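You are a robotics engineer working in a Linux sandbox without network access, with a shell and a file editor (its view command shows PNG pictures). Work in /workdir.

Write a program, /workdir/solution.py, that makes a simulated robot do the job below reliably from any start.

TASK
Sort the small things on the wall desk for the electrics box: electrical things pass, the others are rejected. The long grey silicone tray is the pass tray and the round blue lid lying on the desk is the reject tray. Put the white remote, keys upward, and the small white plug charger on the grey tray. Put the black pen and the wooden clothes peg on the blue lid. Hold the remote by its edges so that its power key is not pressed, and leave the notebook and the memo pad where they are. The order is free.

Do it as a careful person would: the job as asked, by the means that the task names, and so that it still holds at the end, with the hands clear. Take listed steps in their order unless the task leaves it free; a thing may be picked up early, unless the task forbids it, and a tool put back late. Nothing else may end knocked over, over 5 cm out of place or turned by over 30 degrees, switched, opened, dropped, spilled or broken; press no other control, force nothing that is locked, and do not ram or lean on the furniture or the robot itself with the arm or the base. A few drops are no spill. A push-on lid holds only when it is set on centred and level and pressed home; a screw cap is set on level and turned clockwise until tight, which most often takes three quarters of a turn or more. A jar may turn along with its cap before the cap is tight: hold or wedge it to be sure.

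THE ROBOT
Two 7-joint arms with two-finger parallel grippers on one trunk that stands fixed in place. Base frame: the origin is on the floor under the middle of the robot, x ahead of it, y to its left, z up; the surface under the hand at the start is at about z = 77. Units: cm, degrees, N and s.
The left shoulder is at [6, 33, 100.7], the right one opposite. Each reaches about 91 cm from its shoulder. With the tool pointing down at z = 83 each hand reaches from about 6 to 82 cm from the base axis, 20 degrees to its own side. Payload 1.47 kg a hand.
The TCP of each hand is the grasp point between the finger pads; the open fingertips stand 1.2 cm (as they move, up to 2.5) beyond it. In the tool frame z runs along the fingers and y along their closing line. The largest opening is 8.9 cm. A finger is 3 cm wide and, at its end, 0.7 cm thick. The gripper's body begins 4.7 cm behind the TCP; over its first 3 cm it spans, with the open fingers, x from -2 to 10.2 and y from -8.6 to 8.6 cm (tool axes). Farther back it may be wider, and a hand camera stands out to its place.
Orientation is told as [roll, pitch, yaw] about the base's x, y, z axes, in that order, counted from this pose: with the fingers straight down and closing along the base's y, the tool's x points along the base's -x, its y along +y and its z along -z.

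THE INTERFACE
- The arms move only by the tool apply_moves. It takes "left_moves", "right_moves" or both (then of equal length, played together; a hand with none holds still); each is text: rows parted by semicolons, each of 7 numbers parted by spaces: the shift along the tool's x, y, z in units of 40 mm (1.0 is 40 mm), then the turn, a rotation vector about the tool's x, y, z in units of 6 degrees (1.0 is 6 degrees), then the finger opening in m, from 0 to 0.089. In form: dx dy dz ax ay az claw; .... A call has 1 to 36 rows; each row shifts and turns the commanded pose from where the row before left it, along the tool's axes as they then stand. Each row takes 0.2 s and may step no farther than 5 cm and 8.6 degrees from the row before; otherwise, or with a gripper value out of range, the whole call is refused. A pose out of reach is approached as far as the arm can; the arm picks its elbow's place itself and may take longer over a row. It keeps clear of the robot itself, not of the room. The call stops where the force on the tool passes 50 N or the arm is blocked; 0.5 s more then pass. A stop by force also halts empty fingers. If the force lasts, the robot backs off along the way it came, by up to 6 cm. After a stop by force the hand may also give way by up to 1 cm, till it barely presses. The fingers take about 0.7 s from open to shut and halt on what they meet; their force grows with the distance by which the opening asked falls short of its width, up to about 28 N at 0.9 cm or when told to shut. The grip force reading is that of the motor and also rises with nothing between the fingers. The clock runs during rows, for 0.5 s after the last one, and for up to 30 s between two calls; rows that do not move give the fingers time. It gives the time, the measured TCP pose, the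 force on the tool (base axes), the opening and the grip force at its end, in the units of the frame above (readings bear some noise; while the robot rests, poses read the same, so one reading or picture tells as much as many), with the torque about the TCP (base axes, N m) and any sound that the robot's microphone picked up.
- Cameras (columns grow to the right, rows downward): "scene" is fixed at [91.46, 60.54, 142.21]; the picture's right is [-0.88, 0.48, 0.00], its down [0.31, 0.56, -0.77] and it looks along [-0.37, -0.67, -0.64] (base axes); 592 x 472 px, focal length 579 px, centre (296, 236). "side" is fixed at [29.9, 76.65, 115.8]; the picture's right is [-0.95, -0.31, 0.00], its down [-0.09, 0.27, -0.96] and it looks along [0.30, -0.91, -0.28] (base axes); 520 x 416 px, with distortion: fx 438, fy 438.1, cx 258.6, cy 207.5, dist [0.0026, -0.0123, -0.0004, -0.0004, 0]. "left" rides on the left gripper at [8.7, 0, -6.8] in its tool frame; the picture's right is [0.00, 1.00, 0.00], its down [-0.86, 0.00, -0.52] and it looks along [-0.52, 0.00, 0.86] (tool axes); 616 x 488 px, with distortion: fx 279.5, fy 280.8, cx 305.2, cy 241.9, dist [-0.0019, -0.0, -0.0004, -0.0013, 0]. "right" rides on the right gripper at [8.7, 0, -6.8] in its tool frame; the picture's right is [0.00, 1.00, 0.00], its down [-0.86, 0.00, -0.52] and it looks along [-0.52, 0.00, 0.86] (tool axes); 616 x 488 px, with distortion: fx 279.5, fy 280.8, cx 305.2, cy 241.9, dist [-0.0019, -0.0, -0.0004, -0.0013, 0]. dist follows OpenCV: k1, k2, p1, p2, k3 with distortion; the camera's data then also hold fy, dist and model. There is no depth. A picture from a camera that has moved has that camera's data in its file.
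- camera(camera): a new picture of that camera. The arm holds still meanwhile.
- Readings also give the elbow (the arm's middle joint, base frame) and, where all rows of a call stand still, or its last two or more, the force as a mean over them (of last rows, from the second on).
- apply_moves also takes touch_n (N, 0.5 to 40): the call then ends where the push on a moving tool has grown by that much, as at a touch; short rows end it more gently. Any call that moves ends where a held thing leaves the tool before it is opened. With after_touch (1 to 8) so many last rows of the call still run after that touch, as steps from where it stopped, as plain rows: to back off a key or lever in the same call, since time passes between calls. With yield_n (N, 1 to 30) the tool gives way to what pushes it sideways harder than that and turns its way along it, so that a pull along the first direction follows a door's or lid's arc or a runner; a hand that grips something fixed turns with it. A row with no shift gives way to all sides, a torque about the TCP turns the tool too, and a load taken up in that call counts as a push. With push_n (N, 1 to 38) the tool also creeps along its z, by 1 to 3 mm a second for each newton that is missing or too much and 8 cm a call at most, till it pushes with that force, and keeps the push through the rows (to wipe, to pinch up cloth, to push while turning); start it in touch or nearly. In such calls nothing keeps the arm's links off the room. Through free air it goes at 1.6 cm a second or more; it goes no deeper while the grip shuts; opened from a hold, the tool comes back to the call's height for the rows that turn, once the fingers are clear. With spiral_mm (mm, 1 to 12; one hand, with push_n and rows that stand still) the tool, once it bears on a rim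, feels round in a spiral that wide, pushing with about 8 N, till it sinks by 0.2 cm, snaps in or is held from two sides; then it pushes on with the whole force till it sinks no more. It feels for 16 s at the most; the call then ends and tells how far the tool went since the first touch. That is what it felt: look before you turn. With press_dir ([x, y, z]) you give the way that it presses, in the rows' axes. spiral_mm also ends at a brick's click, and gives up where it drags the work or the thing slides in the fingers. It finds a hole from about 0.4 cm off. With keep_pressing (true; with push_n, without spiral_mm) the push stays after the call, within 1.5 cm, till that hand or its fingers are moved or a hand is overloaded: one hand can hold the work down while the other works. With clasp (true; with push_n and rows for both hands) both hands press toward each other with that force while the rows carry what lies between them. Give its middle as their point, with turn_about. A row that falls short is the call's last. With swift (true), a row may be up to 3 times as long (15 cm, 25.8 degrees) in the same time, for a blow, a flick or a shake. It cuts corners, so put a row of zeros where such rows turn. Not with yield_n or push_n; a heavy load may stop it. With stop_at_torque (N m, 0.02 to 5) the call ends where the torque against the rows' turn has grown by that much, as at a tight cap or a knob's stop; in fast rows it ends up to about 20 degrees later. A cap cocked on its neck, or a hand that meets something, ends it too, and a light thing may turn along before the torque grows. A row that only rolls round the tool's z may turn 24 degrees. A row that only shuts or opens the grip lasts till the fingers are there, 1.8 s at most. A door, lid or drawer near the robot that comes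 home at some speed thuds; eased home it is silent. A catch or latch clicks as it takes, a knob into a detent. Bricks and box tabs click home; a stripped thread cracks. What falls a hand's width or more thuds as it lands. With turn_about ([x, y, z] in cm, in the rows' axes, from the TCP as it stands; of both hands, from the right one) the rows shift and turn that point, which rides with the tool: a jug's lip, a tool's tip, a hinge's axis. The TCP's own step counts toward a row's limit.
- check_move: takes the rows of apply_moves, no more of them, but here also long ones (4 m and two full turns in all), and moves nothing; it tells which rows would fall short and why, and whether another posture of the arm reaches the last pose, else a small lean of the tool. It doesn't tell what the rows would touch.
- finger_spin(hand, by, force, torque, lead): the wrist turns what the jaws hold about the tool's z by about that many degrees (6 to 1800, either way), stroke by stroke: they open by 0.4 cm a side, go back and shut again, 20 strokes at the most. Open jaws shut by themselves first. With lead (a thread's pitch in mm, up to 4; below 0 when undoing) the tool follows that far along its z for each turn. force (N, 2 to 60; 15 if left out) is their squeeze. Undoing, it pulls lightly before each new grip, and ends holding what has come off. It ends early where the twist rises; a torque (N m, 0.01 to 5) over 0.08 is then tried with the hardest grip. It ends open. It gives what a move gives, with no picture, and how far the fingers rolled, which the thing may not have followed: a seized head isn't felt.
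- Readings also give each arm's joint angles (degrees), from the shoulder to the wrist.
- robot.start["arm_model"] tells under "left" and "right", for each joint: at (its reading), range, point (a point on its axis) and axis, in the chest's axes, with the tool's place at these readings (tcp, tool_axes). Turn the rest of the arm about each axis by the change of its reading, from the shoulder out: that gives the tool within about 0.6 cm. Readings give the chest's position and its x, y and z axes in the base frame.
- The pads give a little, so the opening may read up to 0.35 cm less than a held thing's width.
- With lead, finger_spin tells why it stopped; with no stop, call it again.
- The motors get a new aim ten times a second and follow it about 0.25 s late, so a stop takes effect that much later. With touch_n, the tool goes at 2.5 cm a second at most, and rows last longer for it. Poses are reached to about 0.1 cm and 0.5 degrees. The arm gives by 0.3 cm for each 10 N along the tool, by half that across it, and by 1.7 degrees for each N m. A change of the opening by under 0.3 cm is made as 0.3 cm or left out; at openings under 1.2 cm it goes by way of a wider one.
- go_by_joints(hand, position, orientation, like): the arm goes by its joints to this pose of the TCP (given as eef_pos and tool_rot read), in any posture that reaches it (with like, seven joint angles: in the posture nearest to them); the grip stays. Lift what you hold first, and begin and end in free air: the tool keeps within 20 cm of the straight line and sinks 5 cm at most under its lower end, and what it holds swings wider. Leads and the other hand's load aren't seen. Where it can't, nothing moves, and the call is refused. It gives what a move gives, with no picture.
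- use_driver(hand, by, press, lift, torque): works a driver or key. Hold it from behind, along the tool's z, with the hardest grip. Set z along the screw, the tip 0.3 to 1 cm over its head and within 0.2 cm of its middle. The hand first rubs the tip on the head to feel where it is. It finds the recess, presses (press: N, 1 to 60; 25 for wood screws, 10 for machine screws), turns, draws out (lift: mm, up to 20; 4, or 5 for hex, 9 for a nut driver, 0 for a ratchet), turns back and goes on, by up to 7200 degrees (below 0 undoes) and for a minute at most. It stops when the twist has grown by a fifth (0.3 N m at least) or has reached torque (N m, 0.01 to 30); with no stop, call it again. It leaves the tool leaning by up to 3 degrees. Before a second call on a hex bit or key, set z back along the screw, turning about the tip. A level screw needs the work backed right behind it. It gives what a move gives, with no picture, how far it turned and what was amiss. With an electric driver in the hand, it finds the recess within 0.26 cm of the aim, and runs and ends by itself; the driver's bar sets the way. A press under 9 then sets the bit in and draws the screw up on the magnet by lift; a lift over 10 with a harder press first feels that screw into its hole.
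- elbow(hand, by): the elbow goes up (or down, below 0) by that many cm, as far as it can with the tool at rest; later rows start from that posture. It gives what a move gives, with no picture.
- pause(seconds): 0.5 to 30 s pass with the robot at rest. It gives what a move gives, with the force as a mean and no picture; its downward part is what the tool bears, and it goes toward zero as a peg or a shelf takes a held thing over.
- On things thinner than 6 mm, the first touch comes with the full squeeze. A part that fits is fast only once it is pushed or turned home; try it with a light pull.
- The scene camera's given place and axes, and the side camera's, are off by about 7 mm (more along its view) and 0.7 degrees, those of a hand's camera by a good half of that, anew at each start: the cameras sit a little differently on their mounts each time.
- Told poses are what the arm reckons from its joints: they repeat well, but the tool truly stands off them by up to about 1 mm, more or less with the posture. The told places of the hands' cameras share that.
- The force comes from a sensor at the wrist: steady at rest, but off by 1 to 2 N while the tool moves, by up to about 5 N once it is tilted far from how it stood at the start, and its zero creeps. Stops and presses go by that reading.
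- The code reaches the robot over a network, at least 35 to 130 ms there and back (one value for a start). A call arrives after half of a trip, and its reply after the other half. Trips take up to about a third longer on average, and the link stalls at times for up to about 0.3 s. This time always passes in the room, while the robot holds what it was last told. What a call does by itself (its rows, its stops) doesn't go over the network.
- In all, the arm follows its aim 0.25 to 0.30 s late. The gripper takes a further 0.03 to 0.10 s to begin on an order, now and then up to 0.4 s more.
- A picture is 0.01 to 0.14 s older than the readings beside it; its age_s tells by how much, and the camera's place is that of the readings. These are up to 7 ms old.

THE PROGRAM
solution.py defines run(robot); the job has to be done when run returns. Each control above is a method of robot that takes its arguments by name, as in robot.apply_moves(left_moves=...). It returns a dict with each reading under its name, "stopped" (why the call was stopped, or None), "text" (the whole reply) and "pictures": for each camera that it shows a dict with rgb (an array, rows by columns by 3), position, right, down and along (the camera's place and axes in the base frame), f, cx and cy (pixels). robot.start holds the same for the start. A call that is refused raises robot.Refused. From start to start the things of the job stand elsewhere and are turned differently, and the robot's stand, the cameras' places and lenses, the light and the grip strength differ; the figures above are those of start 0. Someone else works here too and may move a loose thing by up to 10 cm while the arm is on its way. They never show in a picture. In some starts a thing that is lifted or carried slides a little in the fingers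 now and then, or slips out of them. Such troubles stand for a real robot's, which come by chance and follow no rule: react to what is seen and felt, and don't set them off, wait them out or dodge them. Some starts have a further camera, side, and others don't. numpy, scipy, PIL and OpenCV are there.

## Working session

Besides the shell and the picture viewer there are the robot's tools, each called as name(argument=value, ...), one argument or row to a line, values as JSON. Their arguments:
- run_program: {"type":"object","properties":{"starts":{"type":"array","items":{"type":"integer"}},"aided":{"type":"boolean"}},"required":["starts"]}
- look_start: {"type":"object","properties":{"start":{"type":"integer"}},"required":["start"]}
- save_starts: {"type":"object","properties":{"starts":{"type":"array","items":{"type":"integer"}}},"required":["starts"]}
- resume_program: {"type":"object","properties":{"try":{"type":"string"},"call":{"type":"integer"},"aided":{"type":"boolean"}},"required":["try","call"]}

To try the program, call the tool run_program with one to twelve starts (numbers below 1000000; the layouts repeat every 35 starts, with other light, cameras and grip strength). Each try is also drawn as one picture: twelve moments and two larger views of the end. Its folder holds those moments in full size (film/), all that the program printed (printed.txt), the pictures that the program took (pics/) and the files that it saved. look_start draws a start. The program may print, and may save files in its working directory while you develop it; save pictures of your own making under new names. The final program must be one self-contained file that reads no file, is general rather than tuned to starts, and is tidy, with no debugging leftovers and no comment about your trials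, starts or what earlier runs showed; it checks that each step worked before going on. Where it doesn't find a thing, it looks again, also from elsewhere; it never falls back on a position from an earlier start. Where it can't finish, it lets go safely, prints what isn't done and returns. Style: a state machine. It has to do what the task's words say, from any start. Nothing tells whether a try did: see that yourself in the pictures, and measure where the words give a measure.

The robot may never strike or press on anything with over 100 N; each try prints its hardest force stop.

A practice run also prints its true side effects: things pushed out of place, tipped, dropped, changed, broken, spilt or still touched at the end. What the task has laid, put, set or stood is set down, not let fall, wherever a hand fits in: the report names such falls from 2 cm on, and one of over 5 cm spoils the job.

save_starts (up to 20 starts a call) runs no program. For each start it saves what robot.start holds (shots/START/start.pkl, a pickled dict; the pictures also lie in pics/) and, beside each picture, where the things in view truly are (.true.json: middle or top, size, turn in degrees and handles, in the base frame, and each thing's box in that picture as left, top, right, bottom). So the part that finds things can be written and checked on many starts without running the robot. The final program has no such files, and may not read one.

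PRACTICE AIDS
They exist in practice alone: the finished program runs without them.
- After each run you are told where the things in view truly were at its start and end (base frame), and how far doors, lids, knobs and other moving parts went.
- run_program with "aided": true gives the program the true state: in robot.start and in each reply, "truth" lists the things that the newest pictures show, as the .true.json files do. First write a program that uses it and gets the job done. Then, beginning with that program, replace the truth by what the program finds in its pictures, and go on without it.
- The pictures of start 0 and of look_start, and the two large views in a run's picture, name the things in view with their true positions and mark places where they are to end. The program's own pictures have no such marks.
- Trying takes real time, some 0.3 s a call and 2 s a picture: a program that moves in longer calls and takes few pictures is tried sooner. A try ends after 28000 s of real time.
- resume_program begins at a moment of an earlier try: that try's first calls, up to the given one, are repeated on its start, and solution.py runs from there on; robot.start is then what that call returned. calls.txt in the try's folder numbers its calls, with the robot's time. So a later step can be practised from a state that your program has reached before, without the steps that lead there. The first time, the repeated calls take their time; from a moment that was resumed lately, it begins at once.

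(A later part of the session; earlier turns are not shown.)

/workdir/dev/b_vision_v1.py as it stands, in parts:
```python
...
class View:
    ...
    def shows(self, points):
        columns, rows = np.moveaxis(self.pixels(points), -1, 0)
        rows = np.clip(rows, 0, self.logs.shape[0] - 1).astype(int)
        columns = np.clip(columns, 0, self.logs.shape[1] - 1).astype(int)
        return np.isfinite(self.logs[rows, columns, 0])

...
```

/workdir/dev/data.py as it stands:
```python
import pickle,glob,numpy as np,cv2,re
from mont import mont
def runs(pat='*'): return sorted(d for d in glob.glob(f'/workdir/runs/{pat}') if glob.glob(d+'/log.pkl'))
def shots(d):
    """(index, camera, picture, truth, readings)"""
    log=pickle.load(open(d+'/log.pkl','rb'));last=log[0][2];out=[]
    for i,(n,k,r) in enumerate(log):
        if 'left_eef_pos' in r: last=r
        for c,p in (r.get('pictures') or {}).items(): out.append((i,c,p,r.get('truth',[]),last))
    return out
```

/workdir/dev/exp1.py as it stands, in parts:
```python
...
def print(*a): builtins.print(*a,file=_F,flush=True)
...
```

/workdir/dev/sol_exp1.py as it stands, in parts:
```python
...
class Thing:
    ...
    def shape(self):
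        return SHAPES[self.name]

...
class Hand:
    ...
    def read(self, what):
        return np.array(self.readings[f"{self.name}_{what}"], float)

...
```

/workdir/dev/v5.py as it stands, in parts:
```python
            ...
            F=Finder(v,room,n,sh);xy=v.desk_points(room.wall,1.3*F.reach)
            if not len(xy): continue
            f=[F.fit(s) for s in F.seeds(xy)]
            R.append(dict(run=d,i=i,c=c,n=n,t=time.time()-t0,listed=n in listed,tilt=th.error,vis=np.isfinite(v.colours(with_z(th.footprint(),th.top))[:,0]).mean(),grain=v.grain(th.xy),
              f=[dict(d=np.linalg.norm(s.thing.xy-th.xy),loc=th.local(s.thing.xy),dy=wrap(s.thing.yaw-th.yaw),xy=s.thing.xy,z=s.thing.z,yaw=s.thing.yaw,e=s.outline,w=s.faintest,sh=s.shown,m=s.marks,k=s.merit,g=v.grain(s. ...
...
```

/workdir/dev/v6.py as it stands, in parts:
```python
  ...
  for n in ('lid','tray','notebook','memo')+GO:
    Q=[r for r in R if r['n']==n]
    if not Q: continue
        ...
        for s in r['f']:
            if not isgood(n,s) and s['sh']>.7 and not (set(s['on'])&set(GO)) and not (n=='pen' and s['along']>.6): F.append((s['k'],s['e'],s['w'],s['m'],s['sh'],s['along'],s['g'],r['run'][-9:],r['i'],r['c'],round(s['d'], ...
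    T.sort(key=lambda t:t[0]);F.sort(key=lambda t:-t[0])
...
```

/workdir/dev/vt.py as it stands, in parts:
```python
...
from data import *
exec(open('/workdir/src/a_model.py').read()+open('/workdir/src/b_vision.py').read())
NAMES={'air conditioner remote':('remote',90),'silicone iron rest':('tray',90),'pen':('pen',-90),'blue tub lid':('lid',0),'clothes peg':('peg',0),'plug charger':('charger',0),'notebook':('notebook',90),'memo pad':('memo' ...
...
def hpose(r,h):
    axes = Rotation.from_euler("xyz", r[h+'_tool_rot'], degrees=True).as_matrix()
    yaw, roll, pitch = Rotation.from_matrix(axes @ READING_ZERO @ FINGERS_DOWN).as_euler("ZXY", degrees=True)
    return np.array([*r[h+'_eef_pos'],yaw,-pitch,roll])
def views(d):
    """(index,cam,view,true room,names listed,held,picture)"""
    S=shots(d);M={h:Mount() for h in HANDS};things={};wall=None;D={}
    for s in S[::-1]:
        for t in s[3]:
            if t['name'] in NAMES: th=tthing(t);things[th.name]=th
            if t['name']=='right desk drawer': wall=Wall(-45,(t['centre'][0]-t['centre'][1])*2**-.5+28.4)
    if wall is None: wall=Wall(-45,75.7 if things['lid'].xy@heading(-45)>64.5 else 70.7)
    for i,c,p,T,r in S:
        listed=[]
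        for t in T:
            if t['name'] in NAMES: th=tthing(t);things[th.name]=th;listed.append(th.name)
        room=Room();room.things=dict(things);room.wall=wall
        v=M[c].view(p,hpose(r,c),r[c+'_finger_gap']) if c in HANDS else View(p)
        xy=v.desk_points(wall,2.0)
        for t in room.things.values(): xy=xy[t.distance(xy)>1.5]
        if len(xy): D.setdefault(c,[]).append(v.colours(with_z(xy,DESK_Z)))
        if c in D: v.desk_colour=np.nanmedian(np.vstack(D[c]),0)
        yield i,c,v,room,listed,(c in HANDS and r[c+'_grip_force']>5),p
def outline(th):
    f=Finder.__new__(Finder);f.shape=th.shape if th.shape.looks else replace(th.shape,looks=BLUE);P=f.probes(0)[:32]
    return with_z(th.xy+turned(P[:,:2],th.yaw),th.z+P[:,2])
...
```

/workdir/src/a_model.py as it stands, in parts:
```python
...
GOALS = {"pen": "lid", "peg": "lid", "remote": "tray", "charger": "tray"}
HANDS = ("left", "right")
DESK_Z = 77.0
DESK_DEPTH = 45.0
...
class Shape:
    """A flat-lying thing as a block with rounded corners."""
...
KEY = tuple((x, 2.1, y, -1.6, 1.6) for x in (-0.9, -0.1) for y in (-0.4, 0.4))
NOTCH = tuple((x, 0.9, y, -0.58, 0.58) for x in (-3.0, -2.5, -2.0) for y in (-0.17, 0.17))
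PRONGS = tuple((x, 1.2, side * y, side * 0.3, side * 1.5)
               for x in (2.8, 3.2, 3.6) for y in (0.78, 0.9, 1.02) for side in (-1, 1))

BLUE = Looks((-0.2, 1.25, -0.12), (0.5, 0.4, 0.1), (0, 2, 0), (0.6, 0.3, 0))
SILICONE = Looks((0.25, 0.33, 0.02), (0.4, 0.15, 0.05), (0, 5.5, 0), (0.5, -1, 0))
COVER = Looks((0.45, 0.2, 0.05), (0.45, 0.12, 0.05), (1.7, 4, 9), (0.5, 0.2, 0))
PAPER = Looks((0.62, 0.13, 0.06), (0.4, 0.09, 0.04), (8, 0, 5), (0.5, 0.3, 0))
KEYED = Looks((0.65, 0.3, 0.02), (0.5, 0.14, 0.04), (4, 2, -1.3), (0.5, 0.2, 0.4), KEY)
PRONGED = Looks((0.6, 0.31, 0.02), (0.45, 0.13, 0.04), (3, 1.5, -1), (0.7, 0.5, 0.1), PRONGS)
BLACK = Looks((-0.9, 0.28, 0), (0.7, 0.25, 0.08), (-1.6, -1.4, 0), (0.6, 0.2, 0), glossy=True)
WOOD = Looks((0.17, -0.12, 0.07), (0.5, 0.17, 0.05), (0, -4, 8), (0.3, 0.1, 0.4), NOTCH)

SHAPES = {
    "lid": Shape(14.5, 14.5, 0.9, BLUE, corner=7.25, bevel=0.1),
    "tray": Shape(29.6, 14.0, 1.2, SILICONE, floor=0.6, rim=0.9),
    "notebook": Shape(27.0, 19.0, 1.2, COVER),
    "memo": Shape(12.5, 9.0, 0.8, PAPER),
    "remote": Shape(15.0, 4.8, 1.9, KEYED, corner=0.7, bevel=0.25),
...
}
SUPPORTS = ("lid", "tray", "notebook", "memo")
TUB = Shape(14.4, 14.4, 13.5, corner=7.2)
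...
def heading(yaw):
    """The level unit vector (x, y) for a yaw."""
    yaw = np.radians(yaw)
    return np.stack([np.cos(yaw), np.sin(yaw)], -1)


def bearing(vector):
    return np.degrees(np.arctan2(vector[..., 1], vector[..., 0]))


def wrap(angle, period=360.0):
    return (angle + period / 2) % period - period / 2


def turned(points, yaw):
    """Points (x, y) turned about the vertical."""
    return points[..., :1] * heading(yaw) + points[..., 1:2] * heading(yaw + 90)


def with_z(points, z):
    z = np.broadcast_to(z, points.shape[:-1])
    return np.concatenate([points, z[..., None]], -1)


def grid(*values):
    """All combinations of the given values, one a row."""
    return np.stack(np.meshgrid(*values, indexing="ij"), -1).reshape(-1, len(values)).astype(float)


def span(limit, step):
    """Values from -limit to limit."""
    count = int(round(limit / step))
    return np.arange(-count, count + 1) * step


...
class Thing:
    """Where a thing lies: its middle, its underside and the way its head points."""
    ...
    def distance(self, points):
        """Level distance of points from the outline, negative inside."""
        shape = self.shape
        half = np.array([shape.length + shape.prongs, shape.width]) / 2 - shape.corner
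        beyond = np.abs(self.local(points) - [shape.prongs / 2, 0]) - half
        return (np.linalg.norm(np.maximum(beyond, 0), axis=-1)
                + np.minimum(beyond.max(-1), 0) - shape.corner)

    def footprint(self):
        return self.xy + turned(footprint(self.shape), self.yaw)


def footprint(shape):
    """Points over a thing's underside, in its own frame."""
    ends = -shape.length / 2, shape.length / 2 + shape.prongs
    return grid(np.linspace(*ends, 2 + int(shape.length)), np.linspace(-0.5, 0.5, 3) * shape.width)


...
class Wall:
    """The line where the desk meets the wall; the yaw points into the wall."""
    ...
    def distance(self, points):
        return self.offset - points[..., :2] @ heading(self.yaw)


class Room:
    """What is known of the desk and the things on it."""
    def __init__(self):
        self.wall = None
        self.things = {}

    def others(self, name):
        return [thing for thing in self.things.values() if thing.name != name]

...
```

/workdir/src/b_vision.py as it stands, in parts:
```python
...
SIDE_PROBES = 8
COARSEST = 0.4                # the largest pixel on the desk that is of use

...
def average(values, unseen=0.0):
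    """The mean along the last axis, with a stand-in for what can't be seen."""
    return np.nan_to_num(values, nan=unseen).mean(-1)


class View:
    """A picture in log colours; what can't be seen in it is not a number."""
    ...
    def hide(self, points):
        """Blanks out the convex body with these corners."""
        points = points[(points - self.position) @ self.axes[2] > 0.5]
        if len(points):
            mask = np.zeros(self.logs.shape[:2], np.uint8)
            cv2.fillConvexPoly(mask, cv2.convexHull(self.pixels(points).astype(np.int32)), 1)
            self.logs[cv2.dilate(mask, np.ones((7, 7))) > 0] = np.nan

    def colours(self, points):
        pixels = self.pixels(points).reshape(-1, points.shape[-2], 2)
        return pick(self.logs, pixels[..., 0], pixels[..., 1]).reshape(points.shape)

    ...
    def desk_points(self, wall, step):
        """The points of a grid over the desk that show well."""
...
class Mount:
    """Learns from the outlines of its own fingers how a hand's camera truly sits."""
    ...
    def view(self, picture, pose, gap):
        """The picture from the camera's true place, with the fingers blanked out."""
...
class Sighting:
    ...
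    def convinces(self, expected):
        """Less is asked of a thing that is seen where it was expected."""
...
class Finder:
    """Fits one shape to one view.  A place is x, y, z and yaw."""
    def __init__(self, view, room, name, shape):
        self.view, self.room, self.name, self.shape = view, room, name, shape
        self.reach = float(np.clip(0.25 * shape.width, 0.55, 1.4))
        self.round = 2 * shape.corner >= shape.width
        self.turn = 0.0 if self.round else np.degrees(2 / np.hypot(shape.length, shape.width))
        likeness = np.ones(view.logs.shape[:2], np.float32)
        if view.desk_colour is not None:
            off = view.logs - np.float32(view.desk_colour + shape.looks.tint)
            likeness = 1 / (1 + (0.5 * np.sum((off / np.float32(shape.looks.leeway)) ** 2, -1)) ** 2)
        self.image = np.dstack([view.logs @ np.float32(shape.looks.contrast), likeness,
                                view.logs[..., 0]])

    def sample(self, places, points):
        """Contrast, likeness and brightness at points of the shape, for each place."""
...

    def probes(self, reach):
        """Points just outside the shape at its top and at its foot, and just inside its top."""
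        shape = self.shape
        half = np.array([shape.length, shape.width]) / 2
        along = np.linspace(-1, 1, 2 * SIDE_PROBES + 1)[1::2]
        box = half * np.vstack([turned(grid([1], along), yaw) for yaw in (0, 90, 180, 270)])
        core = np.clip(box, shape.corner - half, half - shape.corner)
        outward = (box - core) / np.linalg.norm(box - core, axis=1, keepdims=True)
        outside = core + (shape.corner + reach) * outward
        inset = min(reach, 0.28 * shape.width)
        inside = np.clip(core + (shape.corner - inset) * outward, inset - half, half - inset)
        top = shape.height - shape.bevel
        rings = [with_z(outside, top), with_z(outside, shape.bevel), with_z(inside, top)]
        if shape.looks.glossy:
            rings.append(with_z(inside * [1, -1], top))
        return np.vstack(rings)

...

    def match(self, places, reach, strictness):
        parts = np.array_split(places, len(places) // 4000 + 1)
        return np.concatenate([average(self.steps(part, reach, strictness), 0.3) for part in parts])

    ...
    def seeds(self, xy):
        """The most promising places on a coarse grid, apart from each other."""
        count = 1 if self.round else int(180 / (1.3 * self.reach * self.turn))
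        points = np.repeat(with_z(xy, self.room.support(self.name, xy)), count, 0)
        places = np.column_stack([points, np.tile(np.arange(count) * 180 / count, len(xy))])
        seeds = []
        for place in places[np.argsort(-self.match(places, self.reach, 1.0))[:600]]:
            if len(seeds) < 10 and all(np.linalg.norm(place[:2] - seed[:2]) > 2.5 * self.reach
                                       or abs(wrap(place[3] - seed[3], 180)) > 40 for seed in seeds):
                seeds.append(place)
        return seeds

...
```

View /workdir/dev/m1.png

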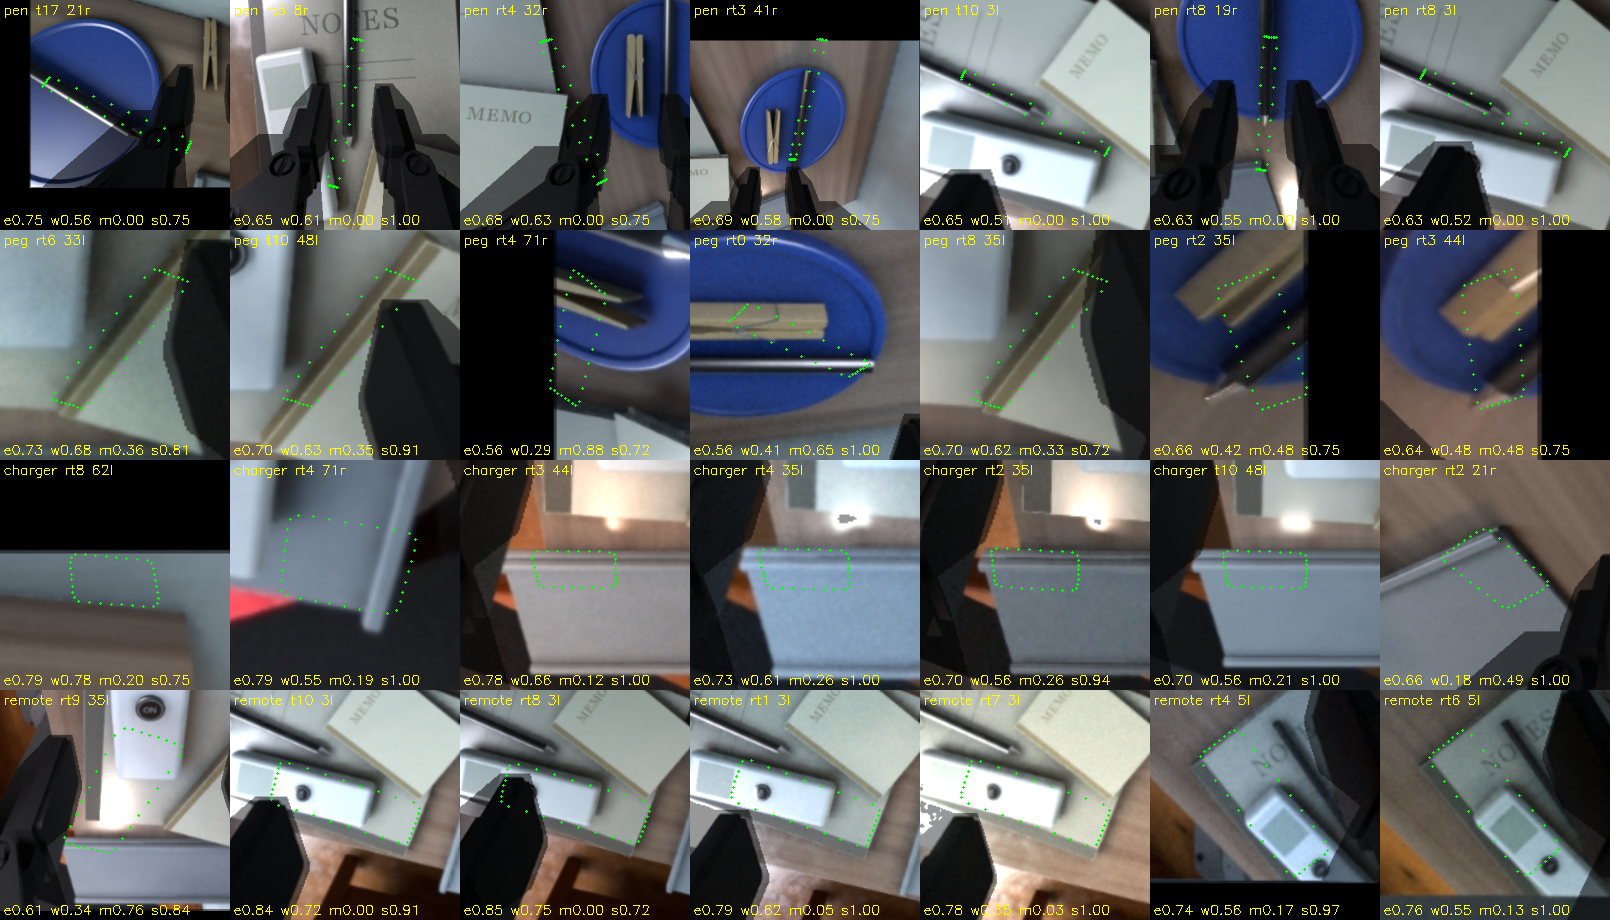

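View /workdir/dev/m.png

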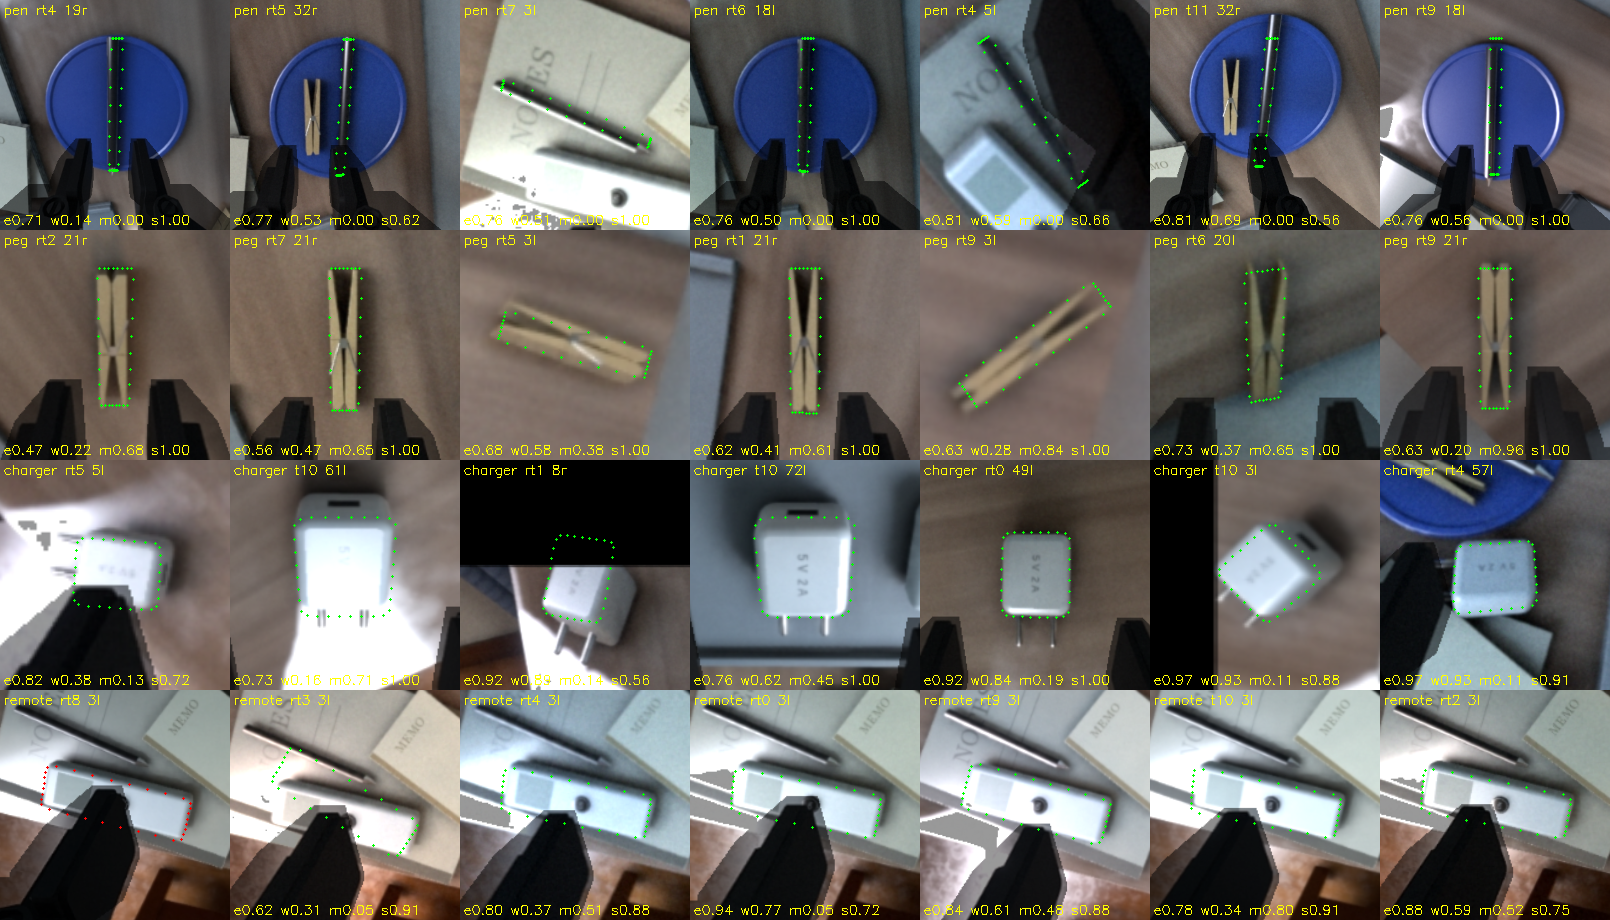

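```bash
cd /workdir/src; python - <<'E'
s=open('b_vision.py').read()
a=s.index('    def probes(self, reach):');b=s.index('    def match(self')
s=s[:a]+'''    def rim(self):
        """Points round the shape's outline, side by side, and the way out at each."""
        half = np.array([self.shape.length, self.shape.width]) / 2
        along = np.linspace(-1, 1, 2 * SIDE_PROBES + 1)[1::2]
        box = half * np.vstack([turned(grid([1], along), yaw) for yaw in (0, 90, 180, 270)])
        core = np.clip(box, self.shape.corner - half, half - self.shape.corner)
        outward = (box - core) / np.linalg.norm(box - core, axis=1, keepdims=True)
        return core + self.shape.corner * outward, outward

    def steps(self, places, reach, strictness):
        """How clearly the shape's edge shows at each point of its outline, from -1 to 1.
        With strictness, an edge counts only as far as the colour within is right."""
        shape, (edge, outward) = self.shape, self.outline
        inset = min(reach, 0.28 * shape.width)
        core = np.array([shape.length, shape.width]) / 2 - inset
        inside, outside = np.clip(edge - inset * outward, -core, core), edge + reach * outward
        top = shape.height - shape.bevel
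        rings = [with_z(outside, top), with_z(outside, shape.bevel), with_z(inside, top)]
        if shape.looks.glossy:
            rings.append(with_z(inside * [1, -1], top))
        high, low, *insides = np.split(self.sample(places, np.vstack(rings)), len(rings), axis=1)
        camera = turned(self.view.position[:2] - places[:, :2], -places[:, 3])
        facing = camera @ outward.T > np.sum(edge * outward, 1)
        ground = np.where(facing, low[..., 0], high[..., 0])
        return np.max([np.tanh(inside[..., 0] - ground) * (1 - strictness * (1 - inside[..., 1]))
                       for inside in insides], 0)

'''+s[b:]
s=s.replace("        likeness = np.ones(view.logs","        self.outline = self.rim()\n        likeness = np.ones(view.logs")
open('b_vision.py','w').write(s)
s=open('../dev/vt.py').read()
s=s.replace("f.shape=th.shape if th.shape.looks else replace(th.shape,looks=BLUE);P=f.probes(0)[:32]","f.shape=th.shape;P=with_z(f.rim()[0],th.shape.height-th.shape.bevel)")
open('../dev/vt.py','w').write(s)
s=open('../dev/v6.py').read()
s=s.replace("Q=[r for r in R if r['n']==n]","Q=[r for r in R if r['n']==n and r['i']>0]").replace("s['sh']>.7 and","s['sh']>.7 and s['g']<.27 and s['d']>1 and").replace("(n=='pen' and s['along']>.6)","(n in ('pen','peg') and s['along']>.6 and s['m']<.5)")
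open('../dev/v6.py','w').write(s)
E
cd ../dev; (python v5.py 0 & python v5.py 1; wait); python v6.py
cat > t1.py <<'E'
from vt import *
np.set_printoptions(precision=2,suppress=True,linewidth=200)
for d in runs('007*')[:3]:
    for i,c,v,room,listed,held,p in views(d):
        if 'tub' in listed and c in HANDS and i in (5,7):
            t=room.things['tub'];f=bearing(v.position[:2]-t.xy)+span(40,10)
            print(d[-8:],i,t.xy,t.z,np.linalg.norm(v.position[:2]-t.xy),v.position[2])
            for r in (5.5,6.2):
                print(r,np.array([np.nanmedian(v.colours(with_z(t.xy+r*heading(f),77+z)),0)[1] for z in np.arange(-2,6,.5)])-v.desk_colour[1])
E
python t1.py 2>/dev/null
```

```text
lid time 0.08 true 33 missed 0 []
  pct 0/5/25  e [0.61 0.84 0.92] w [0.23 0.66 0.84] m [0. 0. 0.]
      T  [0.84 0.61 0.23 0.   0.78 0.23 0.08] 07_start9 32 right [-0.07  0.17]
      T  [1.21 0.84 0.64 0.   0.88 0.15 0.11] 05_start6 31 left [-0.07  0.36]
      T  [1.27 0.9  0.67 0.   0.81 0.17 0.08] 07_start2 32 right [-0.24  0.31]
      F  [ 0.41  0.21 -0.02  0.    1.    0.15  0.12] 05_start4 57 left 5.1 []
      F  [ 0.39  0.21 -0.01  0.    0.91  0.15  0.16] 05_start6 31 left 8.2 []
      F  [0.38 0.23 0.01 0.   0.75 0.17 0.11] 05_start4 57 left 8.6 []
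      F  [0.38 0.22 0.02 0.   0.75 0.04 0.15] 5_start17 3 left 2.2 []
tray time 0.41 true 12 missed 0 []
  pct 0/5/25  e [0.59 0.64 0.76] w [0.   0.03 0.4 ] m [0. 0. 0.]
      T  [0.78 0.59 0.   0.   0.94 0.06 0.13] 05_start4 71 right [-0.48 -0.03]
      T  [0.87 0.68 0.05 0.   0.88 0.01 0.15] 07_start1 3 left [-0.01 -0.4 ]
      T  [1.06 0.73 0.51 0.   0.88 0.   0.14] 07_start5 3 left [-0.18 -0.2 ]
      F  [0.64 0.44 0.07 0.   0.91 0.   0.17] 04_start0 3 left 10.6 []
      F  [0.63 0.47 0.02 0.   0.78 0.   0.16] 07_start7 3 left 4.8 []
      F  [0.62 0.4  0.06 0.   1.   0.19 0.13] 5_start17 3 left 11.2 []
      F  [0.61 0.39 0.07 0.   1.   0.18 0.13] 07_start5 3 left 11.1 []
notebook time 0.36 true 15 missed 0 []
  pct 0/5/25  e [0.45 0.56 0.71] w [-0.03  0.08  0.14] m [0. 0. 0.]
      T  [ 0.54  0.45 -0.03  0.    0.5   0.17  0.09] 07_start1 35 left [ 0.95 -0.07]
      T  [0.79 0.6  0.14 0.   0.72 0.23 0.1 ] 07_start9 35 left [-0.03  0.12]
      T  [0.91 0.69 0.13 0.   0.94 0.2  0.15] 05_start6 3 left [ 0.02 -0.23]
      F  [ 0.61  0.45 -0.01  0.    0.84  0.37  0.16] 05_start6 3 left 26.6 ['tray']
      F  [0.6  0.42 0.03 0.   0.88 0.09 0.15] 07_start9 5 left 5.9 []
      F  [0.6  0.38 0.17 0.   0.84 0.15 0.15] 05_start4 3 left 15.0 []
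      F  [0.59 0.41 0.02 0.   0.91 0.09 0.14] 5_start10 5 left 5.8 []
memo time 0.22 true 22 missed 0 []
  pct 0/5/25  e [0.37 0.64 0.75] w [-0.08 -0.04  0.28] m [0. 0. 0.]
      T  [ 0.53  0.37 -0.08  0.    0.94  0.29  0.11] 05_start4 60 right [ 0.3  -1.41]
      T  [ 0.9   0.74 -0.05  0.    0.84  0.38  0.13] 5_start10 43 right [ 0.14 -0.73]
      T  [0.93 0.7  0.26 0.   0.75 0.36 0.15] 07_start2 19 right [-0.08 -0.67]
      F  [0.95 0.65 0.49 0.   0.78 0.43 0.14] 04_start0 5 left 15.4 ['notebook']
      F  [0.9  0.68 0.2  0.   0.81 0.33 0.14] 05_start4 60 right 3.1 ['notebook']
      F  [0.87 0.59 0.25 0.   1.   0.38 0.16] 07_start9 3 left 14.4 ['notebook']
      F  [0.83 0.56 0.37 0.   0.78 0.4  0.19] 07_start3 3 left 19.5 ['notebook']
pen time 2.03 true 50 missed 0 []
  pct 0/5/25  e [0.68 0.76 0.81] w [0.1  0.49 0.62] m [0. 0. 0.]
      T  [0.91 0.68 0.1  0.   1.   0.2  0.07] 05_start4 19 right [0.04 0.5 ]
      T  [1.09 0.77 0.62 0.   0.69 0.   0.19] 05_start4 5 left [0.04 0.15]
      T  [1.09 0.75 0.48 0.   1.   0.2  0.07] 05_start6 18 left [-0.06  0.3 ]
      F  [1.07 0.75 0.57 0.   0.75 0.2  0.07] 5_start17 21 right 4.7 ['lid']
      F  [1.01 0.63 0.59 0.   1.   0.36 0.07] 07_start5 8 right 4.3 ['notebook']
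      F  [1.01 0.67 0.62 0.   0.75 0.42 0.07] 05_start4 32 right 8.9 []
      F  [0.97 0.61 0.53 0.   1.   0.2  0.09] 07_start8 19 right 6.1 ['lid']
peg time 1.03 true 47 missed 0 []
  pct 0/5/25  e [0.45 0.6  0.69] w [0.13 0.19 0.43] m [0.31 0.49 0.8 ]
      T  [1.03 0.45 0.13 0.68 1.   0.   0.07] 07_start2 21 right [0.18 0.11]
      T  [1.17 0.55 0.46 0.57 1.   0.   0.07] 07_start7 21 right [-0.09  0.05]
      T  [1.21 0.68 0.59 0.31 1.   0.   0.21] 07_start5 3 left [-0.1 -0.3]
      F  [1.02 0.44 0.22 0.63 1.   0.63 0.08] 04_start0 21 right 3.8 []
      F  [1.   0.49 0.27 0.47 1.   0.33 0.09] 04_start0 32 right 1.2 ['lid']
      F  [0.99 0.43 0.32 0.64 0.72 0.11 0.25] 04_start0 5 left 3.7 []
      F  [0.99 0.46 0.21 0.53 1.   0.33 0.09] 04_start0 32 right 1.1 ['lid']
remote time 0.26 true 40 missed 0 []
  pct 0/5/25  e [0.73 0.76 0.81] w [0.16 0.3  0.55] m [0.46 0.48 0.96]
      T  [1.23 0.73 0.25 0.48 0.91 0.12 0.17] 5_start10 3 left [0.21 0.31]
      T  [1.3  0.8  0.3  0.5  0.78 0.1  0.17] 05_start4 3 left [0.29 0.08]
      T  [1.42 0.83 0.59 0.46 0.91 0.   0.15] 07_start9 3 left [-0.1  -0.16]
      F  [1.25 0.8  0.72 0.1  0.97 0.08 0.15] 07_start1 3 left 4.8 ['notebook']
      F  [1.24 0.82 0.74 0.04 0.91 0.1  0.16] 5_start10 3 left 5.0 ['notebook']
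      F  [1.21 0.78 0.65 0.07 1.   0.08 0.15] 07_start7 3 left 5.1 ['notebook']
      F  [1.19 0.8  0.72 0.02 0.84 0.1  0.16] 07_start2 3 left 5.0 ['notebook']
charger time 0.23 true 41 missed 0 []
  pct 0/5/25  e [0.65 0.81 0.9 ] w [0.04 0.59 0.83] m [0.09 0.11 0.25]
      T  [1.19 0.65 0.04 0.66 1.   0.   0.07] 5_start10 61 left [0.06 0.15]
      T  [1.31 0.73 0.54 0.44 1.   0.   0.07] 5_start10 72 left [-0.32  0.16]
      T  [1.38 0.86 0.67 0.23 1.   0.39 0.07] 07_start1 59 left [-0.09 -0.03]
      F  [1.17 0.73 0.64 0.2  0.72 0.33 0.14] 07_start7 46 left 42.0 ['notebook']
      F  [1.12 0.71 0.39 0.17 1.   0.44 0.2 ] 05_start4 71 right 16.8 ['tray']
      F  [1.06 0.65 0.53 0.21 0.75 0.   0.15] 07_start1 5 left 1.4 []
      F  [1.04 0.55 0.24 0.42 1.   0.67 0.21] 05_start4 60 right 17.5 ['tray']
7_start1 5 [106.7  28.7] 77.0 26.44618110311771 112.68415
5.5 [0.11 0.19 0.41 0.65 0.73 0.74 0.7  0.47 0.32 0.28 0.28 0.29 0.29 0.28 0.26 0.25]
6.2 [0.13 0.12 0.1  0.12 0.23 0.51 0.72 0.74 0.73 0.62 0.39 0.32 0.28 0.28 0.29 0.28]
_start11 5 [102.3  28.7] 77.0 19.281168138899154 113.003
5.5 [0.57 0.69 0.74 0.74 0.72 0.62 0.48 0.39 0.37 0.36 0.37 0.36 0.35 0.37 0.41 0.43]
6.2 [0.15 0.19 0.27 0.4  0.56 0.64 0.71 0.74 0.71 0.58 0.44 0.37 0.36 0.36 0.36 0.36]
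_start11 7 [102.3  28.7] 77.0 35.3800833282823 95.97165
5.5 [nan nan nan nan nan nan nan nan nan nan nan nan nan nan nan nan]
6.2 [nan nan nan nan nan nan nan nan nan nan nan nan nan nan nan nan]
7_start2 5 [102.9  26.6] 77.0 23.470424053538103 112.51813
5.5 [0.11 0.22 0.46 0.67 0.7  0.72 0.71 0.69 0.46 0.32 0.29 0.28 0.27 0.27 0.27 0.26]
6.2 [0.1  0.1  0.09 0.11 0.23 0.49 0.64 0.7  0.7  0.67 0.62 0.38 0.3  0.29 0.28 0.27]
```

```bash
cd /workdir/src; tail -5 b_vision.py; cat >> b_vision.py <<'E'


def wall_steps(view, lines, pivot, reach):
    """How clearly the brown desk gives way to the grey wall along lines (yaw, offset)."""
    inward, along = heading(lines[:, :1]), heading(lines[:, :1] + 90)
    xy = lines[:, 1:, None] * inward + ((along @ pivot) + span(50, 2.5))[..., None] * along
    grain = view.grain(xy)
    reach = np.maximum(reach, 2.5 * grain)[..., None]
    desk, foot, wall = (view.colours(with_z(xy + beyond * inward, DESK_Z))[..., 1]
                        for beyond in (-reach, reach, reach + 3))
    steps = np.tanh((np.fmin(foot + 0 * wall, wall) - desk) / 0.25)
    return np.where(grain < COARSEST, steps, np.nan), grain


def find_tub(view, room):
    """The tall white tub, by the blue band round its foot, or None."""
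    xy = view.desk_points(room.wall, 1.0)
    if not len(xy):
        return None
    around = heading(bearing(view.position[:2] - xy)[:, None] + span(50, 10))
    desk, band, white = (view.colours(with_z(xy[:, None] + radius * around, DESK_Z + height))[..., 1]
                         for radius, height in ((7.4, 0.0), (6.2, 1.5), (6.4, 4.2)))
    steps = np.minimum(np.tanh((band - white) / 0.3), np.tanh((white - desk) / 0.1))
    scores = average(steps)
    best = xy[scores > scores.max() - 0.05].mean(0)
    return Thing("tub", TUB, best, DESK_Z, 0.0, 4 * view.grain(best)) if scores.max() > 0.5 else None


def corners(thing):
    """Points whose hull holds a thing."""
    shape = thing.shape
    if 2 * shape.corner >= shape.width:
        outline = thing.xy + shape.corner * heading(np.arange(0, 360, 20))
    else:
        outline = thing.footprint()
    return np.vstack([with_z(outline, thing.z), with_z(outline, thing.top)])


class Sight:
    """Keeps the room up to date from the cameras' pictures."""

    def __init__(self, room):
        self.room = room
        self.desk_samples = {}
        self.pivot = self.lines = self.line_evidence = None

    def orient(self, views):
        """Finds the lid and the wall behind it.  Tells whether it has."""
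        lids = []
        for view in views:
            finder = Finder(view, self.room, "lid", SHAPES["lid"])
            fits = [finder.fit(place) for place in finder.seeds(view.desk_points(None, 1.8))]
            lids += [fit.thing for fit in fits if fit.convinces(False)]
        if not lids:
            return False
        lid = min(lids, key=lambda thing: thing.error)
        lines = grid(bearing(lid.xy) + span(90, 2), np.arange(8, DESK_DEPTH - 8))
        lines[:, 1] += heading(lines[:, 0]) @ lid.xy
        evidence = sum(np.nansum(wall_steps(view, lines, lid.xy, 1.5)[0], 1) for view in views)
        if evidence.max() < 10:
            return False
        self.room.things["lid"] = lid
        self.room.wall = Wall(*lines[evidence.argmax()])
        self.pivot = lid.xy
        self.lines = grid(self.room.wall.yaw + span(4, 0.2),
                          self.room.wall.distance(lid.xy) + span(3, 0.1))
        self.lines[:, 1] += heading(self.lines[:, 0]) @ lid.xy
        self.line_evidence = np.zeros(len(self.lines))
        return True

    def take_bearings(self, camera, view):
        """Refines the wall, the tub and the desk's colour in this camera."""
        room = self.room
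        steps, grain = wall_steps(view, self.lines, self.pivot, 0.25)
        seen = np.isfinite(steps).mean(0) > 0.9
        self.line_evidence += np.nansum((steps / grain ** 2)[:, seen], 1)
        if self.line_evidence.any():
            room.wall = Wall(*self.lines[self.line_evidence.argmax()])
        tub = find_tub(view, room)
        if tub:
            self.accept(tub)
        if "tub" in room.things:
            view.hide(corners(room.things["tub"]))
        xy = view.desk_points(room.wall, 2.0)
        for thing in room.things.values():
            xy = xy[thing.distance(xy) > 1.5]
        if len(xy):
            self.desk_samples.setdefault(camera, []).append(view.colours(with_z(xy, DESK_Z)))
        if camera in self.desk_samples:
            view.desk_colour = np.nanmedian(np.vstack(self.desk_samples[camera]), 0)

    def study(self, camera, view, names):
        """Looks for the named things in a view.  Tells which of them it shows."""
        self.take_bearings(camera, view)
        seen = set()
        for name in names:
            thing = self.locate(view, name)
            if thing:
                self.accept(thing)
                seen.add(name)
        return seen

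    def accept(self, thing):
        known = self.room.things.get(thing.name)
        if (known is None or thing.error < max(1.3 * known.error, 0.45)
                or np.linalg.norm(thing.xy - known.xy) > 1.5 * (thing.error + known.error)):
            self.room.things[thing.name] = thing

    def locate(self, view, name):
        """The thing as the view shows it, where it was or anywhere else, or None."""
        known = self.room.things.get(name)
        best, merit = None, 0.0
        for shape in [SHAPES[name]] + TUMBLED.get(name, []) * (name in self.room.fallen):
            finder = Finder(view, self.room, name, shape)
            fits = []
            if known and view.grain(known.xy) < FINEST_NEEDED:
                fits.append(finder.fit(np.array([*known.xy, known.z, known.yaw])))
            if not (fits and fits[0].convinces(False) and known.error < 1.5):
                xy = view.desk_points(self.room.wall, 1.3 * finder.reach)
                fits += [finder.fit(place) for place in finder.seeds(xy[view.grain(xy) < FINEST_NEEDED])]
            for fit in fits:
                off = np.linalg.norm(fit.thing.xy - known.xy) if known else np.inf
                expected = known is not None and off < known.error + 1.0
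                if fit.convinces(expected) and self.plausible(fit, off) and fit.merit > merit:
                    best, merit = fit.thing, fit.merit
        return best

    def plausible(self, fit, off):
        """Rules out the parts, edges and shadows of other things."""
        thing = fit.thing
        axis = thing.xy + span(0.45, 0.1)[:, None] * thing.shape.length * heading(thing.yaw)
        for other in self.room.others(thing.name):
            if other.name not in SUPPORTS and thing.name in GOALS and other.distance(thing.xy) < 0:
                return False
            beside = np.abs(other.distance(axis) + other.shape.rim / 2) < 1.0 + other.shape.rim / 2
            if thing.shape.width < 2 and off > 1.5 and fit.marks < 0.5 and beside.mean() > 0.65:
                return False
        return True
E
python - <<'E'
s=open('b_vision.py').read()
s=s.replace('COARSEST = 0.4                # the largest pixel on the desk that is of use','COARSEST = 0.4                # the largest pixel on the desk that is of any use\nFINEST_NEEDED = 0.25')
s=s.replace("        count = 1 if self.round","        if not len(xy):\n            return []\n        count = 1 if self.round")
open('b_vision.py','w').write(s)
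s=open('a_model.py').read()
s=s.replace('SUPPORTS = ("lid"','''TUMBLED = {
    "charger": [Shape(4.5, 2.4, 3.6, replace(PRONGED, needs=(0.8, 0.6, 0)), 0.3, 0.4, prongs=1.7)],
    "peg": [Shape(7.2, 1.0, 1.4, replace(WOOD, needs=(0.6, 0.4, 0), marks=()))],
}
SUPPORTS = ("lid"''')
s=s.replace("        self.things = {}\n","        self.things = {}\n        self.fallen = set()\n")
s=s.replace("(0.6, 0.3, 0))\nSIL","(0.55, 0.2, 0))\nSIL").replace("(0, 5.5, 0), (0.5, -1, 0))","(0, 5.5, 0), (0.57, -1, 0))").replace("(1.7, 4, 9), (0.5, 0.2, 0))","(1.7, 4, 9), (0.58, 0, 0))").replace("(8, 0, 5), (0.5, 0.3, 0))","(8, 0, 5), (0.72, 0.2, 0))")
s=s.replace("(0.5, 0.2, 0.4), KEY)","(0.68, 0.1, 0.4), KEY)").replace("(0.7, 0.5, 0.1), PRONGS)","(0.8, 0.55, 0.08), PRONGS)").replace("(0.6, 0.2, 0), glossy","(0.74, 0.4, 0), glossy").replace("(0.3, 0.1, 0.4), NOTCH)","(0.53, 0.1, 0.3), NOTCH)")
open('a_model.py','w').write(s)
E
cd ../dev; cat > rp.py <<'E'
# replay the pictures of logged runs through Sight and compare the belief with the truth
from vt import *
cv2.setNumThreads(1)
np.set_printoptions(precision=2,suppress=True,linewidth=200)
part=int(sys.argv[1]);pat=sys.argv[2] if len(sys.argv)>2 else '*'
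for d in runs(pat)[part::2]:
    S=shots(d);room=Room();sight=Sight(room);M={h:Mount() for h in HANDS};t0=time.time()
    TV=list(views(d))
    V={c:(M[c].view(p,hpose(r,c),r[c+'_finger_gap']) if c in HANDS else View(p)) for i,c,p,T,r in S if i==0}
    ok=sight.orient(list(V.values()));tw=TV[0][3].wall;tl=TV[0][3].things['lid']
    def werr(): return 'wall yaw %.1f off %.2f'%(room.wall.yaw+45,room.wall.distance(tl.xy)-tw.distance(tl.xy))
    print(d[-12:],ok,'lid %.2f'%np.linalg.norm(room.things['lid'].xy-tl.xy),werr())
    for (i,c,p,T,r),(_,_,_,true,listed,held,_) in zip(S,TV):
        if c not in HANDS or held: continue
        v=V[c] if i==0 else M[c].view(p,hpose(r,c),r[c+'_finger_gap'])
        for n in GOALS:
            if n in room.things and np.linalg.norm(room.things[n].xy-true.things[n].xy)>11: room.things[n]=replace(true.things[n],error=1.0)
        seen=sight.study(c,v,[] if i==0 else SHAPES)
        msg=[]
        for n in sorted(seen|({'tub'}&set(room.things))):
            a,b=room.things[n],true.things[n];e=np.linalg.norm(a.xy-b.xy);dy=wrap(a.yaw-b.yaw,180) if n not in('lid','tub') else 0
            if e>(1.0 if n!='tub' else 2) or abs(dy)>6: msg.append('BAD %s %.1f %.0f'%(n,e,dy))
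        for n in listed:
            if i and n!='tub' and n not in seen:
                b=true.things[n];vis=np.isfinite(v.colours(with_z(b.footprint(),b.top))[:,0]).mean()
                if vis>.8 and v.grain(b.xy)<.22: msg.append('miss %s %.2f'%(n,v.grain(b.xy)))
        if msg: print('    ',i,c,msg)
        if i in(0,3,5) and 0: print('    ',i,werr())
    print('    end',werr(),'tub',np.linalg.norm(room.things['tub'].xy-true.things['tub'].xy).round(1) if 'tub' in room.things else None,'t %.0f'%(time.time()-t0))
E
(python rp.py 0 > o0.txt 2>&1 & python rp.py 1 > o1.txt 2>&1; wait); cat o0.txt o1.txt
```

```text
        counts, sums = np.isfinite(sides).sum(1), np.nansum(sides, 1)
        shown = max(counts.sum(), 1) / sides.size
        faintest = np.min(sums / np.maximum(counts, 1), where=counts > 2, initial=1.0)
        thing = Thing(self.name, self.shape, place[:2], place[2], place[3], 3 * grain / shown)
        return Sighting(thing, sums.sum() / sides.size / shown, faintest, marks.max(), shown)
s/004_start0 True lid 0.51 wall yaw 0.5 off -1.22
     3 left ['BAD tub 51.4 0']
    end wall yaw -0.3 off -0.21 tub 0.3 t 18
/005_start17 True lid 0.23 wall yaw 1.0 off -0.04
     3 left ['miss memo 0.13']
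Traceback (most recent call last):
  File "/workdir/dev/rp.py", line 21, in <module>
    a,b=room.things[n],true.things[n];e=np.linalg.norm(a.xy-b.xy);dy=wrap(a.yaw-b.yaw,180) if n not in('lid','tub') else 0
                       ~~~~~~~~~~~^^^
KeyError: 'tub'
/005_start10 True lid 0.34 wall yaw 0.7 off -1.48
     3 left ['BAD tub 54.7 0', 'miss remote 0.17', 'miss memo 0.13', 'miss notebook 0.15']
     43 right ['miss peg 0.07']
     72 left ['BAD charger 1.1 -13', 'BAD remote 0.9 -12']
    end wall yaw 0.1 off -0.08 tub 0.4 t 19
s/005_start4 True lid 1.26 wall yaw -0.5 off -1.38
     3 left ['BAD tub 58.2 0', 'miss memo 0.14']
     19 right ['miss memo 0.15']
     35 left ['BAD notebook 1.0 0']
     60 right ['miss memo 0.11']
    end wall yaw 0.1 off 0.12 tub 1.0 t 12
s/007_start1 True lid 0.92 wall yaw 0.6 off -1.13
     3 left ['miss memo 0.13']
    end wall yaw -0.2 off -0.13 tub 0.5 t 9
s/007_start2 True lid 0.66 wall yaw 0.9 off -0.86
    end wall yaw -0.3 off -0.07 tub 0.2 t 6
s/007_start5 True lid 1.11 wall yaw -3.1 off 0.33
    end wall yaw 0.1 off -0.12 tub 0.3 t 8
Traceback (most recent call last):
  File "/workdir/dev/rp.py", line 12, in <module>
    print(d[-12:],ok,'lid %.2f'%np.linalg.norm(room.things['lid'].xy-tl.xy),werr())
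                                               ~~~~~~~~~~~^^^^^^^
KeyError: 'lid'
```

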